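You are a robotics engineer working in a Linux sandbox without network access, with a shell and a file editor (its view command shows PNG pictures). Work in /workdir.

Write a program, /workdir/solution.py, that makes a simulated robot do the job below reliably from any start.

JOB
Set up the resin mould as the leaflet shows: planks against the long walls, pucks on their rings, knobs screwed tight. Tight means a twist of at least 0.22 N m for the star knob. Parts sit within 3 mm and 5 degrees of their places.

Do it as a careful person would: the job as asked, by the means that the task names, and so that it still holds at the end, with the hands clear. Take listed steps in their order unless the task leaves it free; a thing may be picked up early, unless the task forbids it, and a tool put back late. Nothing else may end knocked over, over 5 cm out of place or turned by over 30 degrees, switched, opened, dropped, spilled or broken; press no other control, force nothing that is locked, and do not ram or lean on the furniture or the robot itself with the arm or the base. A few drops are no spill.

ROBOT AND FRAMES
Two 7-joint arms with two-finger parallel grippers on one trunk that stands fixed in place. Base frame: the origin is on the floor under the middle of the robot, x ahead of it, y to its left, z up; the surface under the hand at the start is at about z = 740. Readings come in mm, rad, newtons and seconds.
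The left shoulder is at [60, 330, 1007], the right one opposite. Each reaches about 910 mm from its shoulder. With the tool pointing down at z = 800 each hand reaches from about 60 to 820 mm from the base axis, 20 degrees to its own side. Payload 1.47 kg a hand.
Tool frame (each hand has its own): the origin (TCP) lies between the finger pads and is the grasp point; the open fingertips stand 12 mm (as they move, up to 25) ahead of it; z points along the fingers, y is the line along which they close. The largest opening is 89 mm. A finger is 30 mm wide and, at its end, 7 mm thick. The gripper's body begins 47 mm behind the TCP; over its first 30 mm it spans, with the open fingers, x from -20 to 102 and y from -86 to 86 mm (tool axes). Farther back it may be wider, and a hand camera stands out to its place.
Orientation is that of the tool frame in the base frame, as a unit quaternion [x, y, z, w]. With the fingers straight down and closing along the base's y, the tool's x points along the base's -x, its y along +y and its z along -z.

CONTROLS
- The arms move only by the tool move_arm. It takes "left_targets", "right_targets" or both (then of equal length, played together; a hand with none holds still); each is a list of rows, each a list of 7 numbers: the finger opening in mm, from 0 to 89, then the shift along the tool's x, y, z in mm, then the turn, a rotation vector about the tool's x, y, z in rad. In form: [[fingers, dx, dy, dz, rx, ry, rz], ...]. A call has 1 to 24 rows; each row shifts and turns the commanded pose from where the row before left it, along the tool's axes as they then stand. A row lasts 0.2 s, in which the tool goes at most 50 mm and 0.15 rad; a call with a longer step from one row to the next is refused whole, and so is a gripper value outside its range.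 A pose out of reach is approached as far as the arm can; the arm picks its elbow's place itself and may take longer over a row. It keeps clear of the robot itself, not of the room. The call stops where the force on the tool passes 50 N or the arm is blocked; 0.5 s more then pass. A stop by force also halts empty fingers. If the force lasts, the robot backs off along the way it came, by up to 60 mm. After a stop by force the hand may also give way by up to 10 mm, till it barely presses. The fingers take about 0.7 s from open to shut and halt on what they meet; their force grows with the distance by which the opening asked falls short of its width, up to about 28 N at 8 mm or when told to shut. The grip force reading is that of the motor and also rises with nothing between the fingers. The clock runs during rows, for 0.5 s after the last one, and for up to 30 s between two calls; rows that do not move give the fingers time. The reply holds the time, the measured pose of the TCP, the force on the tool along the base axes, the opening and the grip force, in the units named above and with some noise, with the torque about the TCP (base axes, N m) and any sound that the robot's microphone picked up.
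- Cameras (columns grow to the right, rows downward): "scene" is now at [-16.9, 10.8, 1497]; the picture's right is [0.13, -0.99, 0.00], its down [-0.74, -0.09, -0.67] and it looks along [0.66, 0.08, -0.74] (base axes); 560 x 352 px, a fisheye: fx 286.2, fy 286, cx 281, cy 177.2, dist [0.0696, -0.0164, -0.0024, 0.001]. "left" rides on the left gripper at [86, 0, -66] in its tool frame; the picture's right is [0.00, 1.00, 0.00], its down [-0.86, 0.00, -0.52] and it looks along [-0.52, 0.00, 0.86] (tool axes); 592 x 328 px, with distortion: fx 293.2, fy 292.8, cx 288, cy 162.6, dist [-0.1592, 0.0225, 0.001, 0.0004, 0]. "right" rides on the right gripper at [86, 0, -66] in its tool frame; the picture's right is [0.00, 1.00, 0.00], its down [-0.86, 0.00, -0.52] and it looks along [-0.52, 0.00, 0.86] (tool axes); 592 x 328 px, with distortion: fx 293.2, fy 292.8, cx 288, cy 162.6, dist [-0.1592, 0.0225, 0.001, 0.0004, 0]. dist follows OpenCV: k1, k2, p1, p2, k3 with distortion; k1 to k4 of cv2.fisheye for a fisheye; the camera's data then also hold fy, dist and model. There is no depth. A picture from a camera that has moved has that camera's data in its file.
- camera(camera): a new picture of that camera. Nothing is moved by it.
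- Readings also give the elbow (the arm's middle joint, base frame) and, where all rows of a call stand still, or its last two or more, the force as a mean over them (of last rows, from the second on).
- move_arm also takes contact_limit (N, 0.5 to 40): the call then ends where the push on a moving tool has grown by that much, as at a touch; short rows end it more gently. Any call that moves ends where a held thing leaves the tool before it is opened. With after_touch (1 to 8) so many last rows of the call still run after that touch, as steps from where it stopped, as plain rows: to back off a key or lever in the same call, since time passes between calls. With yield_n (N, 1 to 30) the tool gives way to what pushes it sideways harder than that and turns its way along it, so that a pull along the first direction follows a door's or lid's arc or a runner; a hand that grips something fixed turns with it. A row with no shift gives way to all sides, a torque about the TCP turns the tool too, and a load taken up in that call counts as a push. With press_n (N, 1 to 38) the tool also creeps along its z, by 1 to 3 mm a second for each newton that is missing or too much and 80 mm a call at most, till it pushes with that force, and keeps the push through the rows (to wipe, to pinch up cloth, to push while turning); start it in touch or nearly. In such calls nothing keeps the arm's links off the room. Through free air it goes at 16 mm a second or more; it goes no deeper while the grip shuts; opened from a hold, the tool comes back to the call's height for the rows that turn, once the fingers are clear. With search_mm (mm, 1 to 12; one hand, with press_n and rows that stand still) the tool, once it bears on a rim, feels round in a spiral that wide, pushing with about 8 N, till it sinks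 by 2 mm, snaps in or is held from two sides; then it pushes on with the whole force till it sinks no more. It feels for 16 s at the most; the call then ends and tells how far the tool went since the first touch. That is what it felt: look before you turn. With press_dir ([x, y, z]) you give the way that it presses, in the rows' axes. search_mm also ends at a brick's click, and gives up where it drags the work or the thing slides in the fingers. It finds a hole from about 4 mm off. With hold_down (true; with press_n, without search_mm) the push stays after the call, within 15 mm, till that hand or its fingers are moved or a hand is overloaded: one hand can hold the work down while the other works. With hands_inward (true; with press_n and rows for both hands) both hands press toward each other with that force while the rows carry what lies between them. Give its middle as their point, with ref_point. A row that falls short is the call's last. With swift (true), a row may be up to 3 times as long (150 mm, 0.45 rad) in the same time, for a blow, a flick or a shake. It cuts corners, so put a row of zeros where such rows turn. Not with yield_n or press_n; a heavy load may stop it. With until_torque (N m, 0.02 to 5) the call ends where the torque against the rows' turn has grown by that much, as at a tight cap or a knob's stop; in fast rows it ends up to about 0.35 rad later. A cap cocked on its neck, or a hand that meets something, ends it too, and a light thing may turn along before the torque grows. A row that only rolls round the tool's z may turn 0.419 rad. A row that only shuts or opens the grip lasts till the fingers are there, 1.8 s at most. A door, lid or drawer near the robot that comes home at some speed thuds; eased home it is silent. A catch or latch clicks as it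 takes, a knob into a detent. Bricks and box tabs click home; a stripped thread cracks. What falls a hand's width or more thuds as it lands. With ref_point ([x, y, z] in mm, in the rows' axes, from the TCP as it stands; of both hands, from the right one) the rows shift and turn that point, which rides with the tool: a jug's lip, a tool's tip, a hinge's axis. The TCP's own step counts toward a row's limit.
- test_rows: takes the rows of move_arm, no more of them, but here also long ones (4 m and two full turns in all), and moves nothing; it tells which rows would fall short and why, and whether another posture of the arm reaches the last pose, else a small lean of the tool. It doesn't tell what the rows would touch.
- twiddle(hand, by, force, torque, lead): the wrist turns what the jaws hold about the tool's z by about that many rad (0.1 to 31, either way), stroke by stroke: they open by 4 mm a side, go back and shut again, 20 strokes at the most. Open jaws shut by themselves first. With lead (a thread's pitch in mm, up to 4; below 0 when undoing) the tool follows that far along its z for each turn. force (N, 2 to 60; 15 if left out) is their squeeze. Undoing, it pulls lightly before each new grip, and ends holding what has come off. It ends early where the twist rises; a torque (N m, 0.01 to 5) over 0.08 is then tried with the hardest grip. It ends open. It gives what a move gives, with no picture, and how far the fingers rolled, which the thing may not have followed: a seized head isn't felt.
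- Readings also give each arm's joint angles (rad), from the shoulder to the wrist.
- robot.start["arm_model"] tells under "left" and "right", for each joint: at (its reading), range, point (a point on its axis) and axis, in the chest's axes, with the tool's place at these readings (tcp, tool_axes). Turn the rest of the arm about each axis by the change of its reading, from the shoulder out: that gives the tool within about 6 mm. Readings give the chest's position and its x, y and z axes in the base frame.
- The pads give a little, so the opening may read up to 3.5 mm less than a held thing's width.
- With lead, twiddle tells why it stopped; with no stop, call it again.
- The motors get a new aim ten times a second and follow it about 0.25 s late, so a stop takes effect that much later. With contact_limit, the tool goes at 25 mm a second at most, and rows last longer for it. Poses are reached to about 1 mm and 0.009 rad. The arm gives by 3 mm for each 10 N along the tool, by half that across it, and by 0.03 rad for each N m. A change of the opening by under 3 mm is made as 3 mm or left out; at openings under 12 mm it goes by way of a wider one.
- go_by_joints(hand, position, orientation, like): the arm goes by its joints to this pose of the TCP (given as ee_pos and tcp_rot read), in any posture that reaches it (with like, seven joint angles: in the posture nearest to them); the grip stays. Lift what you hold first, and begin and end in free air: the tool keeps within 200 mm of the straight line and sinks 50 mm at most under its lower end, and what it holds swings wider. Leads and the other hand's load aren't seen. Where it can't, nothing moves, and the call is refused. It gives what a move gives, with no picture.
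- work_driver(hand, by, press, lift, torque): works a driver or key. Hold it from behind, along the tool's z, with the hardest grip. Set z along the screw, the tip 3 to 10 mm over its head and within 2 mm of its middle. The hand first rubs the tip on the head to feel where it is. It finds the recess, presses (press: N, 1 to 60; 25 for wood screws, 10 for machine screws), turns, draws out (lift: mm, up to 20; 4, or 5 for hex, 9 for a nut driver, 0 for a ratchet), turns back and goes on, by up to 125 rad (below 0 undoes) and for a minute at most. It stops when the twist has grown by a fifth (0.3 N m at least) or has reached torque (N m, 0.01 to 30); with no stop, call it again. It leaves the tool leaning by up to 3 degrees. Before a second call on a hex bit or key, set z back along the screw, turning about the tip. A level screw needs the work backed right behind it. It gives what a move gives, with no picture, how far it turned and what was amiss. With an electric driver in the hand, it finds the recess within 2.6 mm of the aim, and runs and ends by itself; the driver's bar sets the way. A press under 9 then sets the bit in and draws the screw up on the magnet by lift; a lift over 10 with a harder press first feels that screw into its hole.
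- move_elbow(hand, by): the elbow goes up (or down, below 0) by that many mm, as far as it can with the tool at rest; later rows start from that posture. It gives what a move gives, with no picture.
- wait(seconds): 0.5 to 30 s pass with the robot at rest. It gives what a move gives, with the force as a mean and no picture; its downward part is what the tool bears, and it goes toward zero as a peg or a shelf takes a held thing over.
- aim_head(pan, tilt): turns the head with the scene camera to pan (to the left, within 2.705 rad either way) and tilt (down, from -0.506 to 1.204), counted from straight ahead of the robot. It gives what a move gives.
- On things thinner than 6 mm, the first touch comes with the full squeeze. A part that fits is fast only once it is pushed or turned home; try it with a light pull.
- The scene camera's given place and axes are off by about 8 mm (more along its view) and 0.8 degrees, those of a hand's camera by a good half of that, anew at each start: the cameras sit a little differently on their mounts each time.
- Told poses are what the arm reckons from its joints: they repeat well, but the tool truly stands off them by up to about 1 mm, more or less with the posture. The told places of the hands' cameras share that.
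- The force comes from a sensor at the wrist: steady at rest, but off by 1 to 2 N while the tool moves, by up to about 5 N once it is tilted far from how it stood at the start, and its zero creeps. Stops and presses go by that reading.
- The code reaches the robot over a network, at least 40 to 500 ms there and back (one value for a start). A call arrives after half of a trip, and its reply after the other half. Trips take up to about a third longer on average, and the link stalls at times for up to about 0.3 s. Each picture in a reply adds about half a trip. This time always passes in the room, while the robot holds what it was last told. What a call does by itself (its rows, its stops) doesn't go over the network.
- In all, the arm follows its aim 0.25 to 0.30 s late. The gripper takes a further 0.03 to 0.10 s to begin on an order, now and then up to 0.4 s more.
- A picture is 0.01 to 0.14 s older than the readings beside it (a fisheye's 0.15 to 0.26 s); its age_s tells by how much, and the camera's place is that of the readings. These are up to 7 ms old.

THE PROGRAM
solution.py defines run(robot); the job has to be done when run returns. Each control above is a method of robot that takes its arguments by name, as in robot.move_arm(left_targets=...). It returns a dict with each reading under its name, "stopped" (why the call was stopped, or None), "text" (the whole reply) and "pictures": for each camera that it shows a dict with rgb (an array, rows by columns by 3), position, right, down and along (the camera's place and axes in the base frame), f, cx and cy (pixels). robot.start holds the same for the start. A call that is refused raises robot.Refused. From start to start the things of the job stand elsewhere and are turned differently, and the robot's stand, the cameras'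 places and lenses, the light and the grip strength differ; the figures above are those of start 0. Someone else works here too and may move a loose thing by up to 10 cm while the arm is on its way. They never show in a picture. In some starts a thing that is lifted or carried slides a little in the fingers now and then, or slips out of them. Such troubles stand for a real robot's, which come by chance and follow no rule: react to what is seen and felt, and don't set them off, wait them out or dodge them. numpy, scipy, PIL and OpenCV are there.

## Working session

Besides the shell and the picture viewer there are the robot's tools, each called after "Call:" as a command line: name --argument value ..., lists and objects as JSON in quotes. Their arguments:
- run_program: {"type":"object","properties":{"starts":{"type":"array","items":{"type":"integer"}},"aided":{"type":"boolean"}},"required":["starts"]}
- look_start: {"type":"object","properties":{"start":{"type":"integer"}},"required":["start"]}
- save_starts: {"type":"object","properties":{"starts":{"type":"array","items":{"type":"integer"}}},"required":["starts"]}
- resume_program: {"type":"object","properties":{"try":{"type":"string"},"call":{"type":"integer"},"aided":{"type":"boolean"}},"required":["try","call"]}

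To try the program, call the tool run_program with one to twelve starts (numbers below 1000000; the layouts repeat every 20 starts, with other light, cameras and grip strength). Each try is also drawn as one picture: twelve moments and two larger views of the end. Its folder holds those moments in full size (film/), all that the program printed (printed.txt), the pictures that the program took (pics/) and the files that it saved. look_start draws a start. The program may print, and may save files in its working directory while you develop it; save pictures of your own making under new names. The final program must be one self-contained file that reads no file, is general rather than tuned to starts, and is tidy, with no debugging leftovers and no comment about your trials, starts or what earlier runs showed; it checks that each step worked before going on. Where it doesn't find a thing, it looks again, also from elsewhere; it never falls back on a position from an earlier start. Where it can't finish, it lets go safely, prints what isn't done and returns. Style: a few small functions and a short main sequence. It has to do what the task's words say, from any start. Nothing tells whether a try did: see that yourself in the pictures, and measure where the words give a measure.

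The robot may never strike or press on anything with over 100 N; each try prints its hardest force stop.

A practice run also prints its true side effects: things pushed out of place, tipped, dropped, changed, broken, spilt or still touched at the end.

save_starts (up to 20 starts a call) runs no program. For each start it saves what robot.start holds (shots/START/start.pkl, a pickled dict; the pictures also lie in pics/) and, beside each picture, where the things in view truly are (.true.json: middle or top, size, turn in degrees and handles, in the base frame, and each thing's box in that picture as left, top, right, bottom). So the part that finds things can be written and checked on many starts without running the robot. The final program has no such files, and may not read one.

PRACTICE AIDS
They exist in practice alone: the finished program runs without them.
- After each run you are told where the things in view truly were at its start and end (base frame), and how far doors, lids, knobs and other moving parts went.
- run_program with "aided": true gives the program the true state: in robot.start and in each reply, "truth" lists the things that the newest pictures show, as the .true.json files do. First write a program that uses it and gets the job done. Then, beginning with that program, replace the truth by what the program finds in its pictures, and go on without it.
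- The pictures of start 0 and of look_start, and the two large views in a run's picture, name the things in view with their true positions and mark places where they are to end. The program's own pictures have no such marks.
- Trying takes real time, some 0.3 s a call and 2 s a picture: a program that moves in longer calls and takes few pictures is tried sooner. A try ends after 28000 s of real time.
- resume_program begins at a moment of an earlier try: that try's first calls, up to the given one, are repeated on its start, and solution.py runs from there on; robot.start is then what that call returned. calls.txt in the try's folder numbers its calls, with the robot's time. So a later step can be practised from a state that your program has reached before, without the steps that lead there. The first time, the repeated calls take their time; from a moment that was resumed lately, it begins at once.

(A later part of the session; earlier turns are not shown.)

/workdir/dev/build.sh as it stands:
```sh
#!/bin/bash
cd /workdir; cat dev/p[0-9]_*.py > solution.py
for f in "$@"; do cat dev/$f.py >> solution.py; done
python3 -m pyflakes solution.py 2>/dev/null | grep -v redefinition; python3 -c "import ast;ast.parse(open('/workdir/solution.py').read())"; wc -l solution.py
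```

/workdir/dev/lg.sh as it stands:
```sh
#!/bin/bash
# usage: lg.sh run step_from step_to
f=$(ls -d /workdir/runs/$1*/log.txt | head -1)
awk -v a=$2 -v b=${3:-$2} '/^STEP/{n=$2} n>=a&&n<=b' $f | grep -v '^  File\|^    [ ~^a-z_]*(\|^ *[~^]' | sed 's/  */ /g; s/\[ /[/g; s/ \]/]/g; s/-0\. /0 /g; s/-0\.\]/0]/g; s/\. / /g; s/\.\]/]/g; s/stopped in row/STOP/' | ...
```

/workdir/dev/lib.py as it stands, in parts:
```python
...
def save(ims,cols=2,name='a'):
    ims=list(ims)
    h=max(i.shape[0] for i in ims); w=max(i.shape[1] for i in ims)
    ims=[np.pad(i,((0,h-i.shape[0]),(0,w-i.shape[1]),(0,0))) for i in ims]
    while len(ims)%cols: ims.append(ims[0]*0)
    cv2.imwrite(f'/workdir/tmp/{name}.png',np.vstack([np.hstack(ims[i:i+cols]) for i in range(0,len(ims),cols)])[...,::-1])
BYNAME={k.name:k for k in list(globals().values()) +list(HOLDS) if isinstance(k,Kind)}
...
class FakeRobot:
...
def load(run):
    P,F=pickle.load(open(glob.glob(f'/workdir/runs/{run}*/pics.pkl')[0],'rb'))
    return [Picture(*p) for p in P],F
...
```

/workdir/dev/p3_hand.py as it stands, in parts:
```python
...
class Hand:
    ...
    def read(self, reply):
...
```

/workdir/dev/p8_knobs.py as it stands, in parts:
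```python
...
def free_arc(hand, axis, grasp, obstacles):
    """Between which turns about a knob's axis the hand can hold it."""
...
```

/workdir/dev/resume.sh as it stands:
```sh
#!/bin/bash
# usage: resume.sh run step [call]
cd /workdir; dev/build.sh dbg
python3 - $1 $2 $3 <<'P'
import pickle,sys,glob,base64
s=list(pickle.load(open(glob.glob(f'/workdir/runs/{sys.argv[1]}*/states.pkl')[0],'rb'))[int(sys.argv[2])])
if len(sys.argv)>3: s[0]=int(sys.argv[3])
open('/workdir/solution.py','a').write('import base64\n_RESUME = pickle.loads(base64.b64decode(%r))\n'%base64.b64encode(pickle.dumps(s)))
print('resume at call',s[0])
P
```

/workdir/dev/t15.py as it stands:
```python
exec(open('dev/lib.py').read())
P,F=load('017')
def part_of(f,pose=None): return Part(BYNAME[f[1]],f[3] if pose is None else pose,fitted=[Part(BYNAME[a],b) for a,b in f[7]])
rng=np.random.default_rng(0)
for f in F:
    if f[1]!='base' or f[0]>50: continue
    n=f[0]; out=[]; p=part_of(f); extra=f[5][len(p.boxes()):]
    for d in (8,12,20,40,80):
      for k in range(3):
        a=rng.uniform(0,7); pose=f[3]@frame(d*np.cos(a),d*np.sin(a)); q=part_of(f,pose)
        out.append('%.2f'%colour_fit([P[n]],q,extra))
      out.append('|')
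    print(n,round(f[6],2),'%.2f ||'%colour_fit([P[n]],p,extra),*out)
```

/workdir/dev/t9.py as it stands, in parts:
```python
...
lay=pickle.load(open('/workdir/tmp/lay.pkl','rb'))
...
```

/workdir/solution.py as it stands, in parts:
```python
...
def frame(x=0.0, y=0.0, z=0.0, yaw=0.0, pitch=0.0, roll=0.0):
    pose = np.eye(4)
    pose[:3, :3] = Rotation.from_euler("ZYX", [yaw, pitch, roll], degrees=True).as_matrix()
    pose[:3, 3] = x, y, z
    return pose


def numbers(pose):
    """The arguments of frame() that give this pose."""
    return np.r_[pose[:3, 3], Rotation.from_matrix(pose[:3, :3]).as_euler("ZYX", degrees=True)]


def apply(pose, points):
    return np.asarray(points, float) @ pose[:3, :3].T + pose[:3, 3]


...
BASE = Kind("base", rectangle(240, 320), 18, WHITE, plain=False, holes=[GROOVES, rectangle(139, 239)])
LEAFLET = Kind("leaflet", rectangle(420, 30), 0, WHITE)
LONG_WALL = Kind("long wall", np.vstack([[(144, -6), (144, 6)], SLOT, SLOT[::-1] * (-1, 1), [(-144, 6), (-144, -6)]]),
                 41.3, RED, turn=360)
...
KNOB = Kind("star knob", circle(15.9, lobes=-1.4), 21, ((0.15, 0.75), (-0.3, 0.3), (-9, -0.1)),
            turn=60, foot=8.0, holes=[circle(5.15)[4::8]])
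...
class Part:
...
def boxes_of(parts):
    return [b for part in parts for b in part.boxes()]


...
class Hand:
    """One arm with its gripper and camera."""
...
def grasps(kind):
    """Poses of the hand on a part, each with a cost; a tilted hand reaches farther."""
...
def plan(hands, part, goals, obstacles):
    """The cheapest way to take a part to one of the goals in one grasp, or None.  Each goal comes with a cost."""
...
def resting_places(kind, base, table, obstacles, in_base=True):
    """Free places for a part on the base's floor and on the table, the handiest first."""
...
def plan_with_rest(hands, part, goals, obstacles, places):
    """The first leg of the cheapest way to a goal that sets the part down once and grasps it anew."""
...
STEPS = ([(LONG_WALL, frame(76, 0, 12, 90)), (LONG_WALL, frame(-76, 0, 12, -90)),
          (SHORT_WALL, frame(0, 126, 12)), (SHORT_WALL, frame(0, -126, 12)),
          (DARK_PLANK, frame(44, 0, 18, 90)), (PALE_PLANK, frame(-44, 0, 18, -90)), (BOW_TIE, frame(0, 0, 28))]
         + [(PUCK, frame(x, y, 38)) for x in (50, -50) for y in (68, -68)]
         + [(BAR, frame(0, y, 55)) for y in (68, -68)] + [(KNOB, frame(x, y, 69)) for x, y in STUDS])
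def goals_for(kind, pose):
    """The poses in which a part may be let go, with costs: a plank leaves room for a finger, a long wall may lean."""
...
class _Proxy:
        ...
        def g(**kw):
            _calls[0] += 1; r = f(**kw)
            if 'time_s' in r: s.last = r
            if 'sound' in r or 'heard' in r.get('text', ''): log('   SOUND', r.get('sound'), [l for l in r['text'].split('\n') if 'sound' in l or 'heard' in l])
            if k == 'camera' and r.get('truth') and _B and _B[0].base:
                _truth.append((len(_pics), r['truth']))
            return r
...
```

```bash
cd /workdir; python3 - <<'E'
import pickle
T=pickle.load(open('runs/019_start0/truth.pkl','rb'))
print(T[0][1][0])
for n,t in T:
    print(n,[(x['name'][:9],[round(v) for v in x.get('middle',[0,0,0])]) for x in t if any(k in x['name'] for k in ('pale','bow','puck'))])
E
grep "^STEP\|^turned\|  step\|touch\|TROUBLE\|check\|SOUND" runs/019_start0/log.txt | sed 's/stopped in row//; s/ (.*//' | awk '/^STEP/{printf "\n"} {printf "%s | ",$0}' | sed 's/  */ /g; s/turned//g; s/None//g; s/step//g'
```

```text
{'name': 'long mould wall', 'centre': [567.0, -2.0, 773.0], 'size': [288.0, 12.0, 42.0], 'yaw': 84.0, 'tilt': 0, 'foot_top_z': [752.0, 794.0]}
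0 [('pale oak ', [0, 0, 0]), ('bow tie', [0, 0, 0]), ('pressure ', [0, 0, 0]), ('pressure ', [0, 0, 0]), ('pressure ', [0, 0, 0])]
1 [('pale oak ', [0, 0, 0]), ('bow tie', [0, 0, 0]), ('pressure ', [0, 0, 0])]
2 [('pale oak ', [0, 0, 0]), ('bow tie', [0, 0, 0]), ('pressure ', [0, 0, 0]), ('pressure ', [0, 0, 0])]
3 [('pale oak ', [0, 0, 0]), ('bow tie', [0, 0, 0]), ('pressure ', [0, 0, 0]), ('pressure ', [0, 0, 0]), ('pressure ', [0, 0, 0])]
4 [('pale oak ', [0, 0, 0]), ('bow tie', [0, 0, 0]), ('pressure ', [0, 0, 0])]
5 [('pale oak ', [0, 0, 0]), ('bow tie', [0, 0, 0]), ('pressure ', [0, 0, 0])]
6 [('pale oak ', [0, 0, 0]), ('bow tie', [0, 0, 0]), ('pressure ', [0, 0, 0]), ('pressure ', [0, 0, 0])]
7 [('pale oak ', [0, 0, 0]), ('bow tie', [0, 0, 0]), ('pressure ', [0, 0, 0]), ('pressure ', [0, 0, 0]), ('pressure ', [0, 0, 0])]
8 [('pale oak ', [0, 0, 0]), ('bow tie', [0, 0, 0]), ('pressure ', [0, 0, 0]), ('pressure ', [0, 0, 0])]
9 [('pale oak ', [0, 0, 0]), ('bow tie', [0, 0, 0]), ('pressure ', [0, 0, 0]), ('pressure ', [0, 0, 0])]
10 [('pale oak ', [0, 0, 0]), ('bow tie', [0, 0, 0]), ('pressure ', [0, 0, 0]), ('pressure ', [0, 0, 0]), ('pressure ', [0, 0, 0])]
11 [('pale oak ', [0, 0, 0]), ('bow tie', [0, 0, 0]), ('pressure ', [0, 0, 0])]
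12 [('pale oak ', [0, 0, 0]), ('bow tie', [0, 0, 0]), ('pressure ', [0, 0, 0]), ('pressure ', [0, 0, 0]), ('pressure ', [0, 0, 0])]
13 [('pale oak ', [0, 0, 0]), ('bow tie', [0, 0, 0]), ('pressure ', [0, 0, 0]), ('pressure ', [0, 0, 0]), ('pressure ', [0, 0, 0])]
14 [('pale oak ', [0, 0, 0]), ('bow tie', [0, 0, 0]), ('pressure ', [0, 0, 0]), ('pressure ', [0, 0, 0])]
15 [('pale oak ', [0, 0, 0]), ('bow tie', [0, 0, 0]), ('pressure ', [0, 0, 0]), ('pressure ', [0, 0, 0])]
16 [('pale oak ', [0, 0, 0]), ('bow tie', [0, 0, 0]), ('pressure ', [0, 0, 0])]
17 [('pale oak ', [0, 0, 0]), ('bow tie', [0, 0, 0]), ('pressure ', [0, 0, 0]), ('pressure ', [0, 0, 0]), ('pressure ', [0, 0, 0])]
18 [('pale oak ', [0, 0, 0]), ('bow tie', [0, 0, 0]), ('pressure ', [0, 0, 0]), ('pressure ', [0, 0, 0]), ('pressure ', [0, 0, 0])]
19 [('pale oak ', [0, 0, 0]), ('bow tie', [0, 0, 0]), ('pressure ', [0, 0, 0])]
20 [('pale oak ', [0, 0, 0]), ('bow tie', [0, 0, 0]), ('pressure ', [0, 0, 0])]
21 [('pale oak ', [0, 0, 0]), ('bow tie', [0, 0, 0]), ('pressure ', [0, 0, 0]), ('pressure ', [0, 0, 0])]
22 [('pale oak ', [0, 0, 0]), ('bow tie', [0, 0, 0]), ('pressure ', [0, 0, 0]), ('pressure ', [0, 0, 0]), ('pressure ', [0, 0, 0])]
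23 [('pale oak ', [0, 0, 0]), ('bow tie', [0, 0, 0]), ('pressure ', [0, 0, 0])]
24 [('pale oak ', [0, 0, 0]), ('bow tie', [0, 0, 0]), ('pressure ', [0, 0, 0])]
25 [('pale oak ', [0, 0, 0]), ('bow tie', [0, 0, 0]), ('pressure ', [0, 0, 0]), ('pressure ', [0, 0, 0])]
26 [('pale oak ', [0, 0, 0]), ('bow tie', [0, 0, 0]), ('pressure ', [0, 0, 0]), ('pressure ', [0, 0, 0]), ('pressure ', [0, 0, 0])]
27 [('pale oak ', [0, 0, 0]), ('bow tie', [0, 0, 0]), ('pressure ', [0, 0, 0])]
28 [('pale oak ', [0, 0, 0]), ('bow tie', [0, 0, 0]), ('pressure ', [0, 0, 0])]
29 [('pale oak ', [0, 0, 0]), ('bow tie', [0, 0, 0]), ('pressure ', [0, 0, 0])]

STEP 14 star knob [105. 68.] call 462 base [491.2 6.4 -5.9] | touch [-0.4 -0.4 6.5 -0.2 0.1 0.2] |  -180 0.05  |  -180 0.04  |  -180 0.03  |  -180 0.04  |  -180 -0.01  |  -180 -0.02  |  -180 0.03  |  -180 0.0  |  -180 0.04  | check star knob [-0.5 -0.2 -0. -0. -0.1 -0. ] 0.87 | 
STEP 15 star knob [105. -68.] call 535 base [491. 7.1 -5.8] | touch [-0.6 -0.1 6.6 0.1 0.2 -0.3] |  -180 0.03  |  -180 -0.0  |  -180 0.05  |  -180 -0.0  |  -180 -0.01  |  -180 0.0  |  -180 0.03  |  -180 0.02  |  -178 0.01  | check star knob [-0.5 0.3 -0.1 -0.1 -0. -0. ] 0.76 | 
STEP 16 star knob [-105. 68.] call 605 base [490.9 7.4 -5.8] | touch [-0.6 -0.4 6.9 -0.1 0. 0.2] |  -180 -0.03  |  -180 -0.01  |  -180 -0.05  |  -181 0.01  |  -180 0.01  |  -180 0.03  |  -180 0.03  |  -181 0.04  |  -179 -0.0  | check star knob [-1. -0. 0.1 0.1 -0.1 -0. ] 0.83 | 
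STEP 17 star knob [-105. -68.] call 677 base [490.7 8. -5.7] | touch [-0.3 -0.2 6.9 0. 0.1 0.1] |  -180 -0.03  |  -180 0.03  |  -180 0.02  |  -180 -0.03  |  -180 0.0  |  -180 0.01  |  -180 0.04  |  -180 0.02  |  -178 -0.02  | check star knob [-1.1 0.1 0. -0.1 -0.1 -0. ] 0.82 | 
STEP 18 tighten [ 105. 68. -139.8] call 748 base [490. 7.9 -5.8] |  -180 0.04  | 
STEP 19 tighten [ 105. -68. -160.1] call 764 base [490.1 7.8 -5.8] |  -180 0.03  | 
STEP 20 tighten [-105. 68. -160.3] call 783 base [489.9 7.9 -5.8] |  -180 0.02  | 
STEP 21 tighten [-105. -68. -159.8] call 801 base [490. 8.5 -5.7] |  -180 0.02  | 
STEP 22 tighten [ 105. 68. -140.1] call 819 base [489.8 7.4 -5.8] |  -180 0.04  | 
STEP 23 tighten [ 105. -68. -100.4] call 836 base [489.7 7.9 -5.7] |  -180 0.05  | 
STEP 24 tighten [-105. 68. -160.6] call 855 base [489.6 7.7 -5.8] |  -180 0.03  | 
STEP 25 tighten [-105. -68. -39.8] call 873 base [490.1 8.9 -5.6] |  -180 0.02  | 
STEP 26 tighten [ 105. 68. -140.3] call 891 base [489.5 8. -5.9] |  -133 -0.1 19 |  -133.9 0.14 |  -134.8 0.19 |  -135.5 0.19 |  -136.4 0.2 |  -137.6 0.19 |  -138.6 0.2 |  -139.4 0.22 |  -140.5 0.24 |  -141.3 0.26 |  -142.8 0.28 |  0 -0.23 2 |  -0.9 0.25 |  -1.7 0.25 |  -2.7 0.36 | 
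STEP 27 tighten [ 105. -68. -100.6] call 924 base [489.3 8.2 -5.7] |  -150 -0.14 6 |  -150.0 0.19 |  -151.3 0.29 |  -152.1 0.2 |  -153.1 0.33 | 
STEP 28 tighten [-105. 68. -160.8] call 945 base [489.4 8.3 -5.8] |  -179 -0.0 1 |  -179.4 0.46 | 
STEP 29 tighten [-105. -68. -39.6] call 964 base [489.7 9. -5.5] |  -164 -0.13 16 |  -164.6 0.22 |  -166.1 0.14 |  -166.7 0.22 |  -167.7 0.25 |  -168.8 0.29 |  -169.7 0.25 |  -170.8 0.21 |  -171.5 0.29 |  -172.9 0.23 |  -173.6 0.23 |  0 -0.06 2 |  -0.5 0.27 |  -1.7 0.25 |  -2.3 0.28 |  -3.7 0.35 | 
```

```bash
cd /workdir; python3 - <<'E'
import pickle
T=pickle.load(open('runs/019_start0/truth.pkl','rb'))
last=None
for n,t in T:
    print(n,*[(x['name'][:4],*[round(v) for v in x['centre']]) for x in t if any(k in x['name'] for k in ('pale','bow','puck'))]) if n<8 or n==29 else 0
E
python3 -c "
exec(open('dev/lib.py').read()); P,F=load('018'); save([P[i].data['rgb'] for i in (2,3,7,8,12,13)],2)"; dev/lg.sh 018 12 12
```

```text
0 ('pale', 465, 8, 768) ('bow ', 492, 6, 783) ('pres', 434, -56, 786) ('pres', 534, -66, 786) ('pres', 551, 71, 786)
1 ('pale', 465, 8, 768) ('bow ', 492, 6, 783) ('pres', 551, 71, 786)
2 ('pale', 465, 8, 768) ('bow ', 492, 6, 783) ('pres', 434, -56, 786) ('pres', 551, 71, 786)
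3 ('pale', 465, 8, 768) ('bow ', 492, 6, 783) ('pres', 434, -56, 786) ('pres', 534, -66, 786) ('pres', 551, 71, 786)
4 ('pale', 465, 8, 768) ('bow ', 493, 7, 783) ('pres', 551, 71, 786)
5 ('pale', 465, 8, 768) ('bow ', 493, 7, 783) ('pres', 551, 71, 786)
6 ('pale', 465, 8, 768) ('bow ', 493, 7, 783) ('pres', 434, -56, 786) ('pres', 551, 71, 786)
7 ('pale', 465, 8, 768) ('bow ', 493, 7, 783) ('pres', 434, -56, 786) ('pres', 534, -66, 786) ('pres', 551, 71, 786)
29 ('pale', 464, 10, 768) ('bow ', 491, 8, 783) ('pres', 433, -54, 786)
STEP 12 clamp bar [0 68] call 405 base [490.4 6.2 -6.1]
 406 r 13 [-93.6 -539.2 260 -28.9 0 0] err [-0.3 1.2 0.5 0.2 -0.3 0.3] F [0.5 -0.2 0.2] T [2 6 1] w 34.5 
 way right cost 1.6 grasp [32 0 26.8 0 0 0] goal [0 68 55 0 0 0] slack 37 84 True
 409 r 11 [104.9 -208 123.8 0.9 0 0] err [0.3 -2.9 -1.1 -0.3 0.3 -0.4] F [0.1 -0.2 -0.1] T [1 0 1] w 39.7 
 412 r 2 [29.9 -209.1 123.8 0.9 0 0] err [1.8 1.5 -0.4 0.2 -0.1 0.2] F [0.5 -0.1 0] T [2 4 1] w 39.7 
 align 6 clamp bar [5.5 2 0 0.8 0 0] 0.91 
 align 6 clamp bar [7.3 -0.1 0 -0.9 0 0] 0.99 
identify [('clamp bar', 0.97)]
 way right cost 1.4 grasp [32 0 26.8 0 0 0] goal [0 68 55 0 0 0] slack 36 84 True
 415 r 1 [22.6 -209.6 123.8 0 0 0] err [-1.1 -0.3 -1 -0.2 -0.1 0.1] F [0.6 0 0] T [-1 8 2] w 39.7 
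 416 r 2 [22.6 -209.6 48.8 0 0 0] err [0.2 0.5 0.4 -0.2 0 0.1] F [0 -0.3 0.3] T [5 -2 0] w 39.7 
 417 r 5 [22.6 -209.6 26.8 0 0 0] err [0.9 -0.4 0.5 0.4 0 0.1] F [0.2 -0.3 0.3] T [3 2 0] w 39.7 
 418 r 1 [23.6 -210 27.3 0.4 0 0.1] err [-0.3 -0.2 0 -0.1 -0.1 -0.3] F [1.9 0.2 1.5] T [-4 23 0] w 28.1 
 419 r 5 [23.3 -209.6 124.3 0 -0.1 0] err [-1.1 -0.5 -0.8 0.3 0 -0.2] F [0.1 0 -2.5] T [-2 -8 0] w 28.1 
 420 r 7 [32.7 68 124.3 0 -0.1 0] err [1.1 0.2 1 0.1 -0.1 0.4] F [-0.3 0 -2.4] T [-1 -14 0] w 28.1 
 align 7 clamp bar [-0.1 0 -0.1 -0.1 0 0] 0.94 
 align 7 clamp bar [0 0 3.2 -0.1 -0.5 0] 0.94 
 align 7 base [0.6 0.4 0 0.1 0 0] 0.74 
 423 r 1 [33.8 68.1 116.5 0.1 1.9 0] err [0.1 0 0 0.2 0 0.1] F [0.4 -0.1 -2.3] T [0 -4 0] w 28.1 
 424 r 5 [33.8 68.1 106.5 0.1 1.9 0] err [0.7 0.1 -0.2 0.2 0 0.1] F [0.1 -0.1 -2.5] T [1 -5 2] w 28.1 
 425 r 1 [33.8 68.1 106.5 0.1 1.9 0] err [-0.7 -0.1 -0.3 -0.3 -0.3 -0.4] F [0.4 -0.1 -2.1] T [-2 -3 1] w 28.1 
 426 r 3 [32.8 68.1 103.4 0.1 -0.1 0] err [0.8 -0.4 0.2 0.2 0.2 0.1] F [-0.1 0 -2.1] T [-3 -6 1] w 28.1 
 427 r 1 [32.8 68.1 103.4 0.1 -0.1 0] err [-0.2 0.3 0.7 0.2 0.1 0.1] F [0.4 -0.7 -2.4] T [6 -4 0] w 28.1 
 428 r 4 [32.8 68.1 90.4 0.1 -0.1 0] err [-0.1 -0.4 -0.3 -0.2 -0.1 -0.3] F [0.3 0.2 -2.5] T [-4 -4 2] w 28.1 
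 429 r 9 [32.7 67.7 90.1 -0.1 -0.2 -0.3] err [0.7 1.2 -8.5 0 -0.1 0.2] F [-0.2 -0.9 3.2] T [1 3 6] w 28.1 
 430 r 1 [33.4 68.8 81.6 -0.1 -0.3 -0.1] err [-0.1 -0.1 0.3 0 0.1 -0.2] F [0.3 0 0] T [-1 2 1] w 34.5 
 431 r 3 [32.8 68.1 124.4 0.1 -0.1 0] err [-0.5 -1.6 -3.2 -0.2 0 0.1] F [0.1 -0.2 0.1] T [2 0 1] w 34.5 
 align 8 base [0.4 0 0 0 0 0] 0.73 
 align 8 clamp bar [0.3 0.6 -0.4 -0.2 0 0] 0.95 
check clamp bar [0.3 0.6 -0.4 -0.2 0 0] 0.95
```

View /workdir/tmp/a.png

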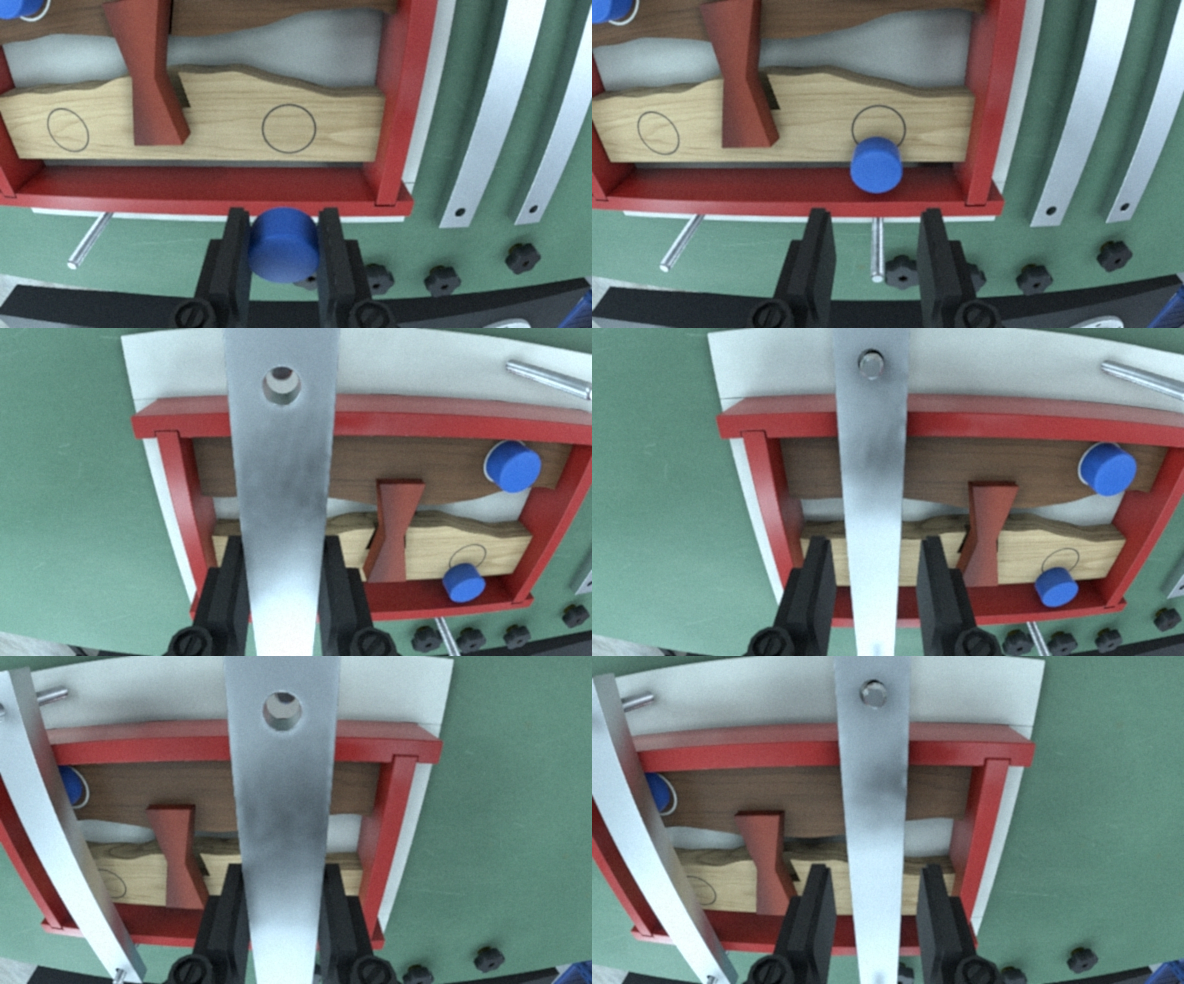

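```bash
cd /workdir; nproc; cat dev/t9.py; python3 -c "
import pickle; L=pickle.load(open('tmp/lay.pkl','rb')); print(type(L), L[9] if not isinstance(L,dict) else L[9])" | cut -c1-1500
```

```text
2
exec(open('/workdir/dev/lib.py').read())
lay=pickle.load(open('/workdir/tmp/lay.pkl','rb'))
R=FakeRobot(); H=[Hand(R,s) for s in('left','right')]
ST=[(LONG_WALL,frame(76,0,12,90)),(LONG_WALL,frame(-76,0,12,-90))]+[(SHORT_WALL,frame(0,y,12)) for y in(126,-126)]+[(DARK_PLANK,frame(26,0,18,90)),(PALE_PLANK,frame(-26,0,18,-90)),(BOW_TIE,frame(0,0,28))]
ST+=[(PUCK,frame(x,y,38)) for x in(50,-50) for y in(68,-68)]+[(BAR,frame(0,y,55)) for y in(68,-68)]+[(KNOB,frame(x,y,69)) for x,y in STUDS]
t=time.time()
for s in (2,3,9,15,19,1,16):
    b,parts=lay[s]; loose=[Part(BYNAME[n],p) for n,p in parts]
    table=apply(b,[(-290,-700,0),(450,-700,0),(450,650,0),(-290,650,0)])[:,:2].astype(np.float32)
    fixed=[Part(BASE,b),Part(LEAFLET,b@frame(170,0,0,90))]; out=[]
    for k,pl in ST[:13]:
        goals=[b@pl]+([b@pl@frame(z=3.8,roll=-l)@frame(z=-3) for l in(4,8)] if k is LONG_WALL else [])
        c=[(plan(H,p,goals,boxes_of(o for o in loose+fixed if o is not p)),p) for p in loose if p.kind is k]
        ok=[x for x in c if x[0]]
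        def say(P): g=numbers(P.grasp); return '%s%d/%d%s%s'%(P.hand.side[0],round(-g[4]/10),P.cost,'*' if k is LONG_WALL and abs(g[0])>70 else '','L%d'%abs(numbers(P.goal)[5]) if abs(numbers(P.goal)[5])>1 else '')
        if ok: P,p=min(ok,key=lambda x:x[0].cost); out.append(say(P))
        else:
            p=c[0][1]; ob=boxes_of(o for o in loose+fixed if o is not p); t1=time.time()
            P=plan_with_rest(H,p,goals,ob,resting_places(k,fixed[0],table,ob))
            out.append('[%s %s %s %.0fs]'%(say(P),numbers(inv(b)@P.goal)[:4].round(),say(plan(H,Part(k,P.goal),goals,ob)),time.time()-t1) if P else '--')
        loose.remove(p); fixed.append(Part(k,b@pl@frame(0,-18 if 'plank' in k.name else 0)))
    print(s,numbers(b)[:2].round(),' '.join(out))
print(time.time()-t)
<class 'dict'> (array([[ 9.95074504e-01,  9.91298717e-02,  1.55054812e-10,
         6.40215927e+02],
       [-9.91298717e-02,  9.95074504e-01, -2.42501329e-10,
         8.00658327e+00],
       [-1.78330216e-10,  2.25936326e-10,  1.00000000e+00,
         7.40000000e+02],
       [ 0.00000000e+00,  0.00000000e+00,  0.00000000e+00,
         1.00000000e+00]]), [('long wall', array([[ 9.94521895e-01,  1.04528463e-01,  0.00000000e+00,
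         6.42000000e+02],
       [-1.04528463e-01,  9.94521895e-01, -0.00000000e+00,
         2.12000000e+02],
       [-0.00000000e+00,  0.00000000e+00,  1.00000000e+00,
         7.40000000e+02],
       [ 0.00000000e+00,  0.00000000e+00,  0.00000000e+00,
         1.00000000e+00]])), ('short wall', array([[ 9.99847695e-01, -1.74524064e-02,  0.00000000e+00,
         6.21000000e+02],
       [ 1.74524064e-02,  9.99847695e-01,  0.00000000e+00,
        -3.32000000e+02],
       [ 0.00000000e+00,  0.00000000e+00,  1.00000000e+00,
         7.40000000e+02],
       [ 0.00000000e+00,  0.00000000e+00,  0.00000000e+00,
         1.00000000e+00]])), ('clamp bar', array([[ 9.94521895e-01,  1.04528463e-01,  0.00000000e+00,
         6.09000000e+02],
       [-1.04528463e-01,  9.94521895e-01, -0.00000000e+00,
        -2.02000000e+02],
       [-0.00000000e+00,  0.00000000e+00,  1.00000000e+00,
         7.40000000e+02],
       [ 0.00000000e+00,  0.00000000e+00,  0.00000000e+00,
         1.00000000e+00]])), ('long wall', array([[ 9.98629535e-01,  5.23359562e-02,  0.00000000e+00,
         6.60000000e+02],
       [-5.23359562e-02,  9.98629535e-01, -0.00000000e+00,
         2.67000000e+02],
       [-0.00000000e+00,  0.00000000e+00,  1.00000000e+00,
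         7.40000000e+02],
       [ 0.00000000e+00,  0.00000000e+00,  0.00000000e+00,
         1.00000000e+00]])), ('short wall', array([[ 8.71557427e-02,  9.96194698e-01,  0.00000000e+00,
         7.92000000e+02],
       [-9.96194698e-01,  8.71557427e-02, -0.00000000e+00,
        -3.83000000e+02],
       [-0.00000000e+00,  0.00000000e+00,  1.00000000e+00,
         7.40000000e+02],
       [ 0.00000000e+00,  0.00000000e+00,  0.00000000e+00,
         1.00000000e+00]])), ('clamp bar', array([[ 9.98629535e-01, -5.23359562e-02,  0.00000000e+00,
         6.23000000e+02],
       [ 5.23359562e-02,  9.98629535e-01,  0.00000000e+00,
        -2.71000000e+02],
       [ 0.00000000e+00,  0.00000000e+00,  1.00000000e+00,
         7.40000000e+02],
       [ 0.00000000e+00,  0.00000000e+00,  0.00000000e+00,
         1.00000000e+00]])), ('pale plank', array([[ 9.94521895e-01,  1.04528463e-01,  0.00000000e+00,
         6.54000000e+02],
       [-1.04528463e-01,  9.94521895e-01, -0.00000000e+00,
         3.29000000e+02],
       [-0.00000000e+00,  0.00000000e+00,  1.00000000e+00,
         7.40000000e+02],
       [ 0.00000000e+00,  0.00000000e+00,  0.00000000e+00,
         1.00000000e+00]])), ('dark plank', array([[ 9.33580426e-01,  3.58367950e-01,  0.00000000e+00,
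         5.99000000e+02],
       [-3.58367950e-01,  9.33580426e-01, -0.00000000e+00,
         4.46000000e+02],
       [-0.00000000e+00,  0.00000000e+00,  1.00000000e+00,
         7.40000000e+02],
       [ 0.00000000e+00,  0.00000000e+00,  0.00000000e+00,
         1.00000000e+00]])), ('bow tie', array([[ 6.56059029e-01, -7.54709580e-01,  0.00000000e+00,
         4.37000000e+02],
       [ 7.54709580e-01,  6.56059029e-01,  0.00000000e+00,
        -4.29000000e+02],
       [ 0.00000000e+00,  0.00000000e+00,  1.00000000e+00,
         7.40000000e+02],
       [ 0.00000000e+00,  0.00000000e+00,  0.00000000e+00,
         1.00000000e+00]])), ('puck', array([[-2.24951054e-01,  9.74370065e-01,  0.00000000e+00,
         4.60000000e+02],
       [-9.74370065e-01, -2.24951054e-01, -0.00000000e+00,
         1.82000000e+02],
       [-0.00000000e+00,  0.00000000e+00,  1.00000000e+00,
         7.40000000e+02],
       [ 0.00000000e+00,  0.00000000e+00,  0.00000000e+00,
         1.00000000e+00]])), ('puck', array([[ 8.71557427e-02,  9.96194698e-01,  0.00000000e+00,
         4.53000000e+02],
       [-9.96194698e-01,  8.71557427e-02, -0.00000000e+00,
         1.19000000e+02],
       [-0.00000000e+00,  0.00000000e+00,  1.00000000e+00,
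         7.40000000e+02],
       [ 0.00000000e+00,  0.00000000e+00,  0.00000000e+00,
         1.00000000e+00]])), ('puck', array([[-6.69130606e-01, -7.43144825e-01,  0.00000000e+00,
         4.54000000e+02],
       [ 7.43144825e-01, -6.69130606e-01,  0.00000000e+00,
         5.90000000e+01],
       [ 0.00000000e+00,  0.00000000e+00,  1.00000000e+00,
         7.40000000e+02],
       [ 0.00000000e+00,  0.00000000e+00,  0.00000000e+00,
         1.00000000e+00]])), ('puck', array([[ 2.22044605e-16,  1.00000000e+00,  0.00000000e+00,
         4.48000000e+02],
       [-1.00000000e+00,  2.22044605e-16, -0.00000000e+00,
         1.00000000e+00],
       [-0.00000000e+00,  0.00000000e+00,  1.00000000e+00,
         7.40000000e+02],
       [ 0.00000000e+00,  0.00000000e+00,  0.00000000e+00,
         1.00000000e+00]])), ('star knob', array([[-4.38371147e-01,  8.98794046e-01,  0.00000000e+00,
         4.42000000e+02],
       [-8.98794046e-01, -4.38371147e-01, -0.00000000e+00,
        -6.10000000e+01],
       [-0.00000000e+00,  0.00000000e+00,  1.00000000e+00,
         7.40000000e+02],
       [ 0.00000000e+00,  0.00000000e+00,  0.00000000e+00,
         1.00000000e+00]])), ('star knob', array([[ 2.75637356e-01,  9.61261696e-01,  0.00000000e+00,
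         4.61000000e+02],
       [-9.61261696e-01,  2.75637356e-01, -0.00000000e+00,
        -1.32000000e+02],
       [-0.00000000e+00,  0.00000000e+00,  1.00000000e+00,
         7.40000000e+02],
       [ 0.00000000e+00,  0.00000000e+00,  0.00000000e+00,
         1.00000000e+00]])), ('star knob', array([[ 9.96194698e-01,  8.71557427e-02,  0.00000000e+00,
         4.26000000e+02],
       [-8.71557427e-02,  9.96194698e-01, -0.00000000e+00,
        -1.92000000e+02],
       [-0.00000000e+00,  0.00000000e+00,  1.00000000e+00,
         7.40000000e+02],
       [ 0.00000000e+00,  0.00000000e+00,  0.00000000e+00,
         1.00000000e+00]]))])
```

```bash
cd /workdir; ls -ld --time-style=full-iso runs/01[3-9]* | awk '{print $7,$9}'; ls -l --time-style=full-iso runs/019_start0/ runs/016*/ | awk '{print $7,$9}'; ls -l --time-style=full-iso solution.py dev/p8_knobs.py dev/resume.sh dev/t15.py
cat > dev/t9.py <<'E'
exec(open('/workdir/dev/lib.py').read())
lay=pickle.load(open('/workdir/tmp/lay.pkl','rb'))
R=FakeRobot(); H=[Hand(R,s) for s in('left','right')]
t=time.time()
for s in [int(a) for a in sys.argv[1:]] or range(20):
    b,parts=lay[s]; loose=[Part(BYNAME[n],p) for n,p in parts]
    table=apply(b,[(-290,-700,0),(450,-700,0),(450,650,0),(-290,650,0)])[:,:2].astype(np.float32)
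    fixed=[Part(BASE,b),Part(LEAFLET,b@frame(207,0,0,90))]; out=[]
    for k,pl in STEPS:
        goals=goals_for(k,b@pl)
        c=[(plan(H,p,goals,boxes_of(o for o in loose+fixed if o is not p)),p) for p in loose if p.kind is k]
        if not c: p=Part(k,b@frame(-200,-250)); loose.append(p); c=[(plan(H,p,goals,boxes_of(o for o in loose+fixed if o is not p)),p)]
        ok=[x for x in c if x[0]]
        def say(P): g=numbers(P.grasp); return '%s%d/%d%s%s'%(P.hand.side[0],round(-g[4]/10),P.cost,'*' if k is LONG_WALL and abs(g[0])>70 else '','L%d'%abs(numbers(P.goal)[5]) if abs(numbers(P.goal)[5])>1 else '')
        if ok:
            P,p=min(ok,key=lambda x:x[0].cost); out.append(say(P))
            if k is KNOB:
                ob=boxes_of(o for o in loose+fixed if o is not p)
                out[-1]+=':%d'%max(np.diff(free_arc(P.hand,P.goal,g,ob))[0] for _,g in grasps(KNOB))
        else:
            p=c[0][1]; ob=boxes_of(o for o in loose+fixed if o is not p); t1=time.time()
            P=plan_with_rest(H,p,goals,ob,resting_places(k,fixed[0],table,ob))
            out.append('[%s %s %s %.0fs]'%(say(P),numbers(inv(b)@P.goal)[:4].round(),say(plan(H,Part(k,P.goal),goals,ob)),time.time()-t1) if P else '--')
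        loose.remove(p); fixed.append(Part(k,b@pl))
    print(s,numbers(b)[:2].round(),' '.join(out),flush=True)
print(time.time()-t)
E
python3 dev/t9.py
```

```text
07:52:44.596572574 runs/013_start0
07:53:50.896569597 runs/013_start4
07:57:53.308558710 runs/014_start10
07:57:54.240558668 runs/014_start8
08:10:50.268523818 runs/015_start10
08:10:33.448524573 runs/015_start8
08:17:34.364505670 runs/016_start10
08:22:28.396492466 runs/016_start8
08:39:44.264445946 runs/017_start0
09:17:29.376344222 runs/018_start0
09:52:20.212250325 runs/019_start0
 
 
00:00:00.000000000 calls.txt
08:17:34.344505671 film
00:00:00.000000000 film.png
08:17:19.012506360 log.txt
08:17:15.181560538 pics
08:17:19.028506359 pics.pkl
08:17:19.012506360 printed.txt
08:13:14.679559464 solution.py
08:17:19.034518380 states.pkl
 
 
 
00:00:00.000000000 calls.txt
08:22:28.368492467 film
00:00:00.000000000 film.png
08:22:09.584493310 log.txt
08:22:08.681436936 pics
08:22:09.632493308 pics.pkl
08:22:09.584493310 printed.txt
08:13:14.602537112 solution.py
08:22:09.639708906 states.pkl
 
 
 
00:00:00.000000000 calls.txt
09:52:20.168250327 film
00:00:00.000000000 film.png
09:51:23.960939410 log.txt
09:51:25.453234371 pics
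09:51:25.488252783 pics.pkl
09:51:25.464252784 printed.txt
09:21:50.123375282 solution.py
09:51:25.497686262 states.pkl
09:51:25.498805383 truth.pkl
-rw-r--r-- 1 agent agent  4373 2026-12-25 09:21:30.050747279 +0000 dev/p8_knobs.py
-rwxr-xr-x 1 agent agent   450 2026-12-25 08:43:13.532436548 +0000 dev/resume.sh
-rw-r--r-- 1 agent agent   606 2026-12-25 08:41:31.152441146 +0000 dev/t15.py
-rw-r--r-- 1 agent agent 65818 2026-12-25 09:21:30.244333405 +0000 solution.py
0 [493.   7.] l0/1 l0/0 r0/0 r0/1 l0/15 l0/13 r0/4 r0/3 r0/4 l0/4 r0/5 r0/1 r0/1 l0/0:275 l0/1:275 l0/1:275 l0/2:275
1 [642. -41.] r3/5 l0/1 r2/2 r0/0 l2/17 l0/13 r0/3 l1/4 r0/3 l0/3 r0/3 r1/1 r0/1 r3/4:105 r1/1:165 r0/0:275 r1/1:275
2 [694.  57.] [l0/17 [-25.   0.  18.  90.] l3/16L8 2s] l0/0 [r0/4 [-200. -120.    0.  135.] l1/3 1s] r1/1 [l2/25 [-200.  360.    0.   90.] l3/20 1s] l1/14 [r0/9 [-200. -300.    0.   -0.] l1/8 0s] l1/4 l2/5 l0/3 l0/3 [r1/4 [-200.  120.    0.   90.] l1/1 1s] r0/3 l3/6:110 r3/10:90 l0/1:275 r0/0:275
3 [643.  11.] r4/10 l0/0 [r0/5 [-25.   0.  18.  90.] l0/0 1s] r0/0 l1/15 l1/14 r0/4 l1/4 r1/4 l0/3 l0/4 r0/7 r1/1 l2/3:140 r2/3:145 r0/0:275 r0/2:275
4 [590. -42.] r2/4 l0/0 r0/2 r0/0 l0/14 l0/13 r0/6 l0/3 r0/3 l0/3 r0/4 r0/1 r0/1 l1/2:160 r1/2:275 l0/1:275 r1/2:275
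5 [542. -92.] r0/1 l0/0 r0/0 r0/0 l0/14 l0/13 r0/7 r0/3 r0/4 l0/3 l0/4 r0/1 r0/1 r1/2:275 r1/2:275 l0/2:275 l1/4:275
6 [ 494. -140.] r0/1 l0/0 r0/0 r0/0 l0/15 l0/13 r0/4 l0/3 r0/3 l0/4 l0/5 r0/1 r0/3 l1/3:275 r3/4:275 l1/4:275 r3/5:265
7 [ 492. -141.] r0/1 l0/0 r0/0 r0/0 l0/13 l0/13 r0/9 l0/3 r0/3 l0/4 l0/4 r0/4 r0/2 l1/3:275 r3/5:275 l0/2:275 r3/5:265
8 [588. -46.] r2/4 l0/0 r1/1 r0/0 l0/14 l0/13 r0/5 l0/3 r0/3 r0/4 r0/4 r0/1 r0/3 l1/2:160 r0/1:275 r1/2:275 r1/2:275
9 [640.   8.] r4/10 l0/0 [r0/0 [-25.  -0.  18.  90.] l0/0 1s] -- l0/18 l0/13 r0/6 l1/4 r0/4 l0/3 l0/3 r0/6 r0/1 l2/3:140 r2/2:150 r0/0:275 r0/2:275
10 [541. -45.] l0/1 l0/0 r0/0 r0/1 l0/14 l0/13 r0/4 r0/3 r0/4 l0/3 r0/4 r0/1 r0/2 l0/1:275 r1/2:275 l0/2:275 l0/2:275
11 [646. -40.] r3/5 l0/0 r2/2 r0/0 l1/20 l0/13 r0/3 l1/4 r0/3 l0/3 r0/4 r1/2 r1/1 r3/5:105 r1/2:160 r0/0:275 r1/1:275
12 [ 492. -141.] r0/1 l0/0 r0/0 r0/1 l1/16 l0/14 r0/4 l0/3 r0/4 r0/4 l0/4 r0/1 r0/1 l1/3:275 r2/4:275 l0/2:275 r3/5:265
13 [590. -42.] r3/5 l0/0 r1/1 r0/0 l0/13 l0/13 r0/7 l0/3 r0/3 l0/3 r0/4 r0/1 r0/1 r2/2:150 r0/1:275 r1/1:275 r1/2:275
14 [542.   6.] l0/1 l0/0 r0/1 r0/1 l0/14 l0/13 r0/4 r0/3 r0/3 r0/5 l1/5 r0/1 r0/1 l0/0:275 r0/1:275 l0/1:275 l0/2:275
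15 [690.   6.] [l0/15 [-25.  -0.  18.  90.] r3/11L8 2s] l0/0 r4/6 r0/0 l2/24 l0/15 r1/6 l2/5 r1/6 l0/3 r0/4 r2/13 r1/2 l3/8:95 r3/4:110 r0/1:275 r0/0:275
16 [642. -92.] r2/3 l0/0 r1/1 r0/0 l2/28 l0/18 r0/4 r1/4 r0/3 l0/3 r0/3 r1/1 r0/3 r2/5:130 r1/1:275 r0/0:275 r1/2:275
17 [600. -93.] r1/2 l0/0 r0/0 r0/0 l2/23 l0/13 r0/5 r0/3 r0/3 l0/4 r0/4 r0/1 r0/1 r2/3:160 r1/2:275 r1/2:275 r1/2:275
18 [488.   6.] l0/1 l0/0 r0/0 r0/0 l0/14 l0/15 r0/7 r0/3 r0/4 r0/4 r0/4 r0/1 r0/3 l0/0:275 l0/1:275 l0/2:275 l0/2:275
19 [ 592. -145.] r0/1 l0/0 r0/0 r0/0 [l0/16 [-20. 240.   0.   0.] r1/16 1s] l1/16 r0/5 r0/3 r0/3 l0/4 r0/5 r0/1 r0/2 r1/2:275 r0/1:275 r1/2:275 r1/2:275
154.15240120887756
```

```bash
cd /workdir; python3 - <<'E'
L=[l.split() for l in open('runs/017_start0/calls.txt')]
t=[float(l[1]) for l in L]
for a,b in ((0,45),(147,173),(199,233),(298,320)):
    print(round(t[b]-t[a]),' '.join('%s%.1f'%(L[i][3][0],t[i]-t[i-1]) for i in range(a+1,b+1)))
L=[l.split() for l in open('runs/019_start0/calls.txt')]
t=[float(l[1]) for l in L]
for a,b in ((461,535),(819,836)):
    print(round(t[b]-t[a]),' '.join('%s%.1f'%(L[i][3][0],t[i]-t[i-1]) for i in range(a+1,b+1)))
E
```

```text
96 m5.0 m5.9 m1.9 w1.4 c0.6 m8.7 m1.8 w1.4 c0.4 m3.7 w1.4 c0.5 m1.8 w1.4 c0.4 m2.9 w1.4 c0.5 m3.0 w1.3 c0.4 m3.7 w1.4 c0.4 m4.6 g1.7 m3.5 w1.4 c0.4 m3.6 w1.4 c0.4 m2.7 w1.4 c0.5 m2.9 w1.5 c0.3 m2.9 w1.4 c0.4 m4.3 w1.4 c0.4 m7.1
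49 w1.4 c0.4 m4.8 w1.4 c0.4 m1.8 m1.4 m3.0 m1.4 m2.0 m3.5 w1.4 c0.3 m1.7 m1.9 m1.4 m2.4 m1.1 m2.3 m2.7 m1.8 m1.9 m2.3 w1.4 c0.4 m4.4
62 w1.3 c0.4 m4.8 w1.3 c0.5 m1.6 w1.4 c0.5 m2.0 m1.4 m2.1 m2.0 m2.0 m3.8 w1.5 c0.4 m1.7 m2.0 m1.7 m1.6 m1.1 m2.1 m2.8 m2.3 m1.7 m1.7 m1.8 m2.1 m2.6 m1.2 m1.8 w1.4 c0.4 m4.9
43 w1.4 c0.4 m8.3 w1.4 c0.4 m2.8 m1.5 m2.2 m1.4 m1.9 m2.7 w1.4 c0.4 m2.0 m1.5 m1.1 m2.8 m1.7 m1.6 w1.4 c0.4 m4.6
177 m3.5 w1.4 c0.5 m7.1 w1.4 c0.5 m3.7 w1.3 c0.4 m1.8 m1.5 m2.2 m1.6 m1.9 m2.9 w1.4 c0.4 m2.6 m1.8 m4.5 m1.7 m1.4 m1.3 m1.4 m2.3 m1.2 m1.6 m5.5 m1.3 m3.0 m1.2 m1.5 m5.5 m1.4 m3.0 m1.2 m1.3 m5.6 m1.3 m2.9 m1.1 m1.3 m5.6 m1.3 m3.1 m1.1 m1.8 m6.4 m2.2 m2.9 m1.2 m1.5 m5.5 m1.7 m2.9 m1.1 m2.2 m5.5 m3.0 m2.9 m1.2 m1.5 m5.5 m1.4 m2.5 m1.9 m1.6 m5.5 m2.1 m1.3 m1.7 w1.4 c0.4 m6.9
54 m4.0 w1.4 c0.4 m3.8 m1.3 m1.7 m1.1 m1.6 m5.8 m5.7 m5.9 m5.7 m5.7 m1.1 m1.3 m1.6 m5.9
```

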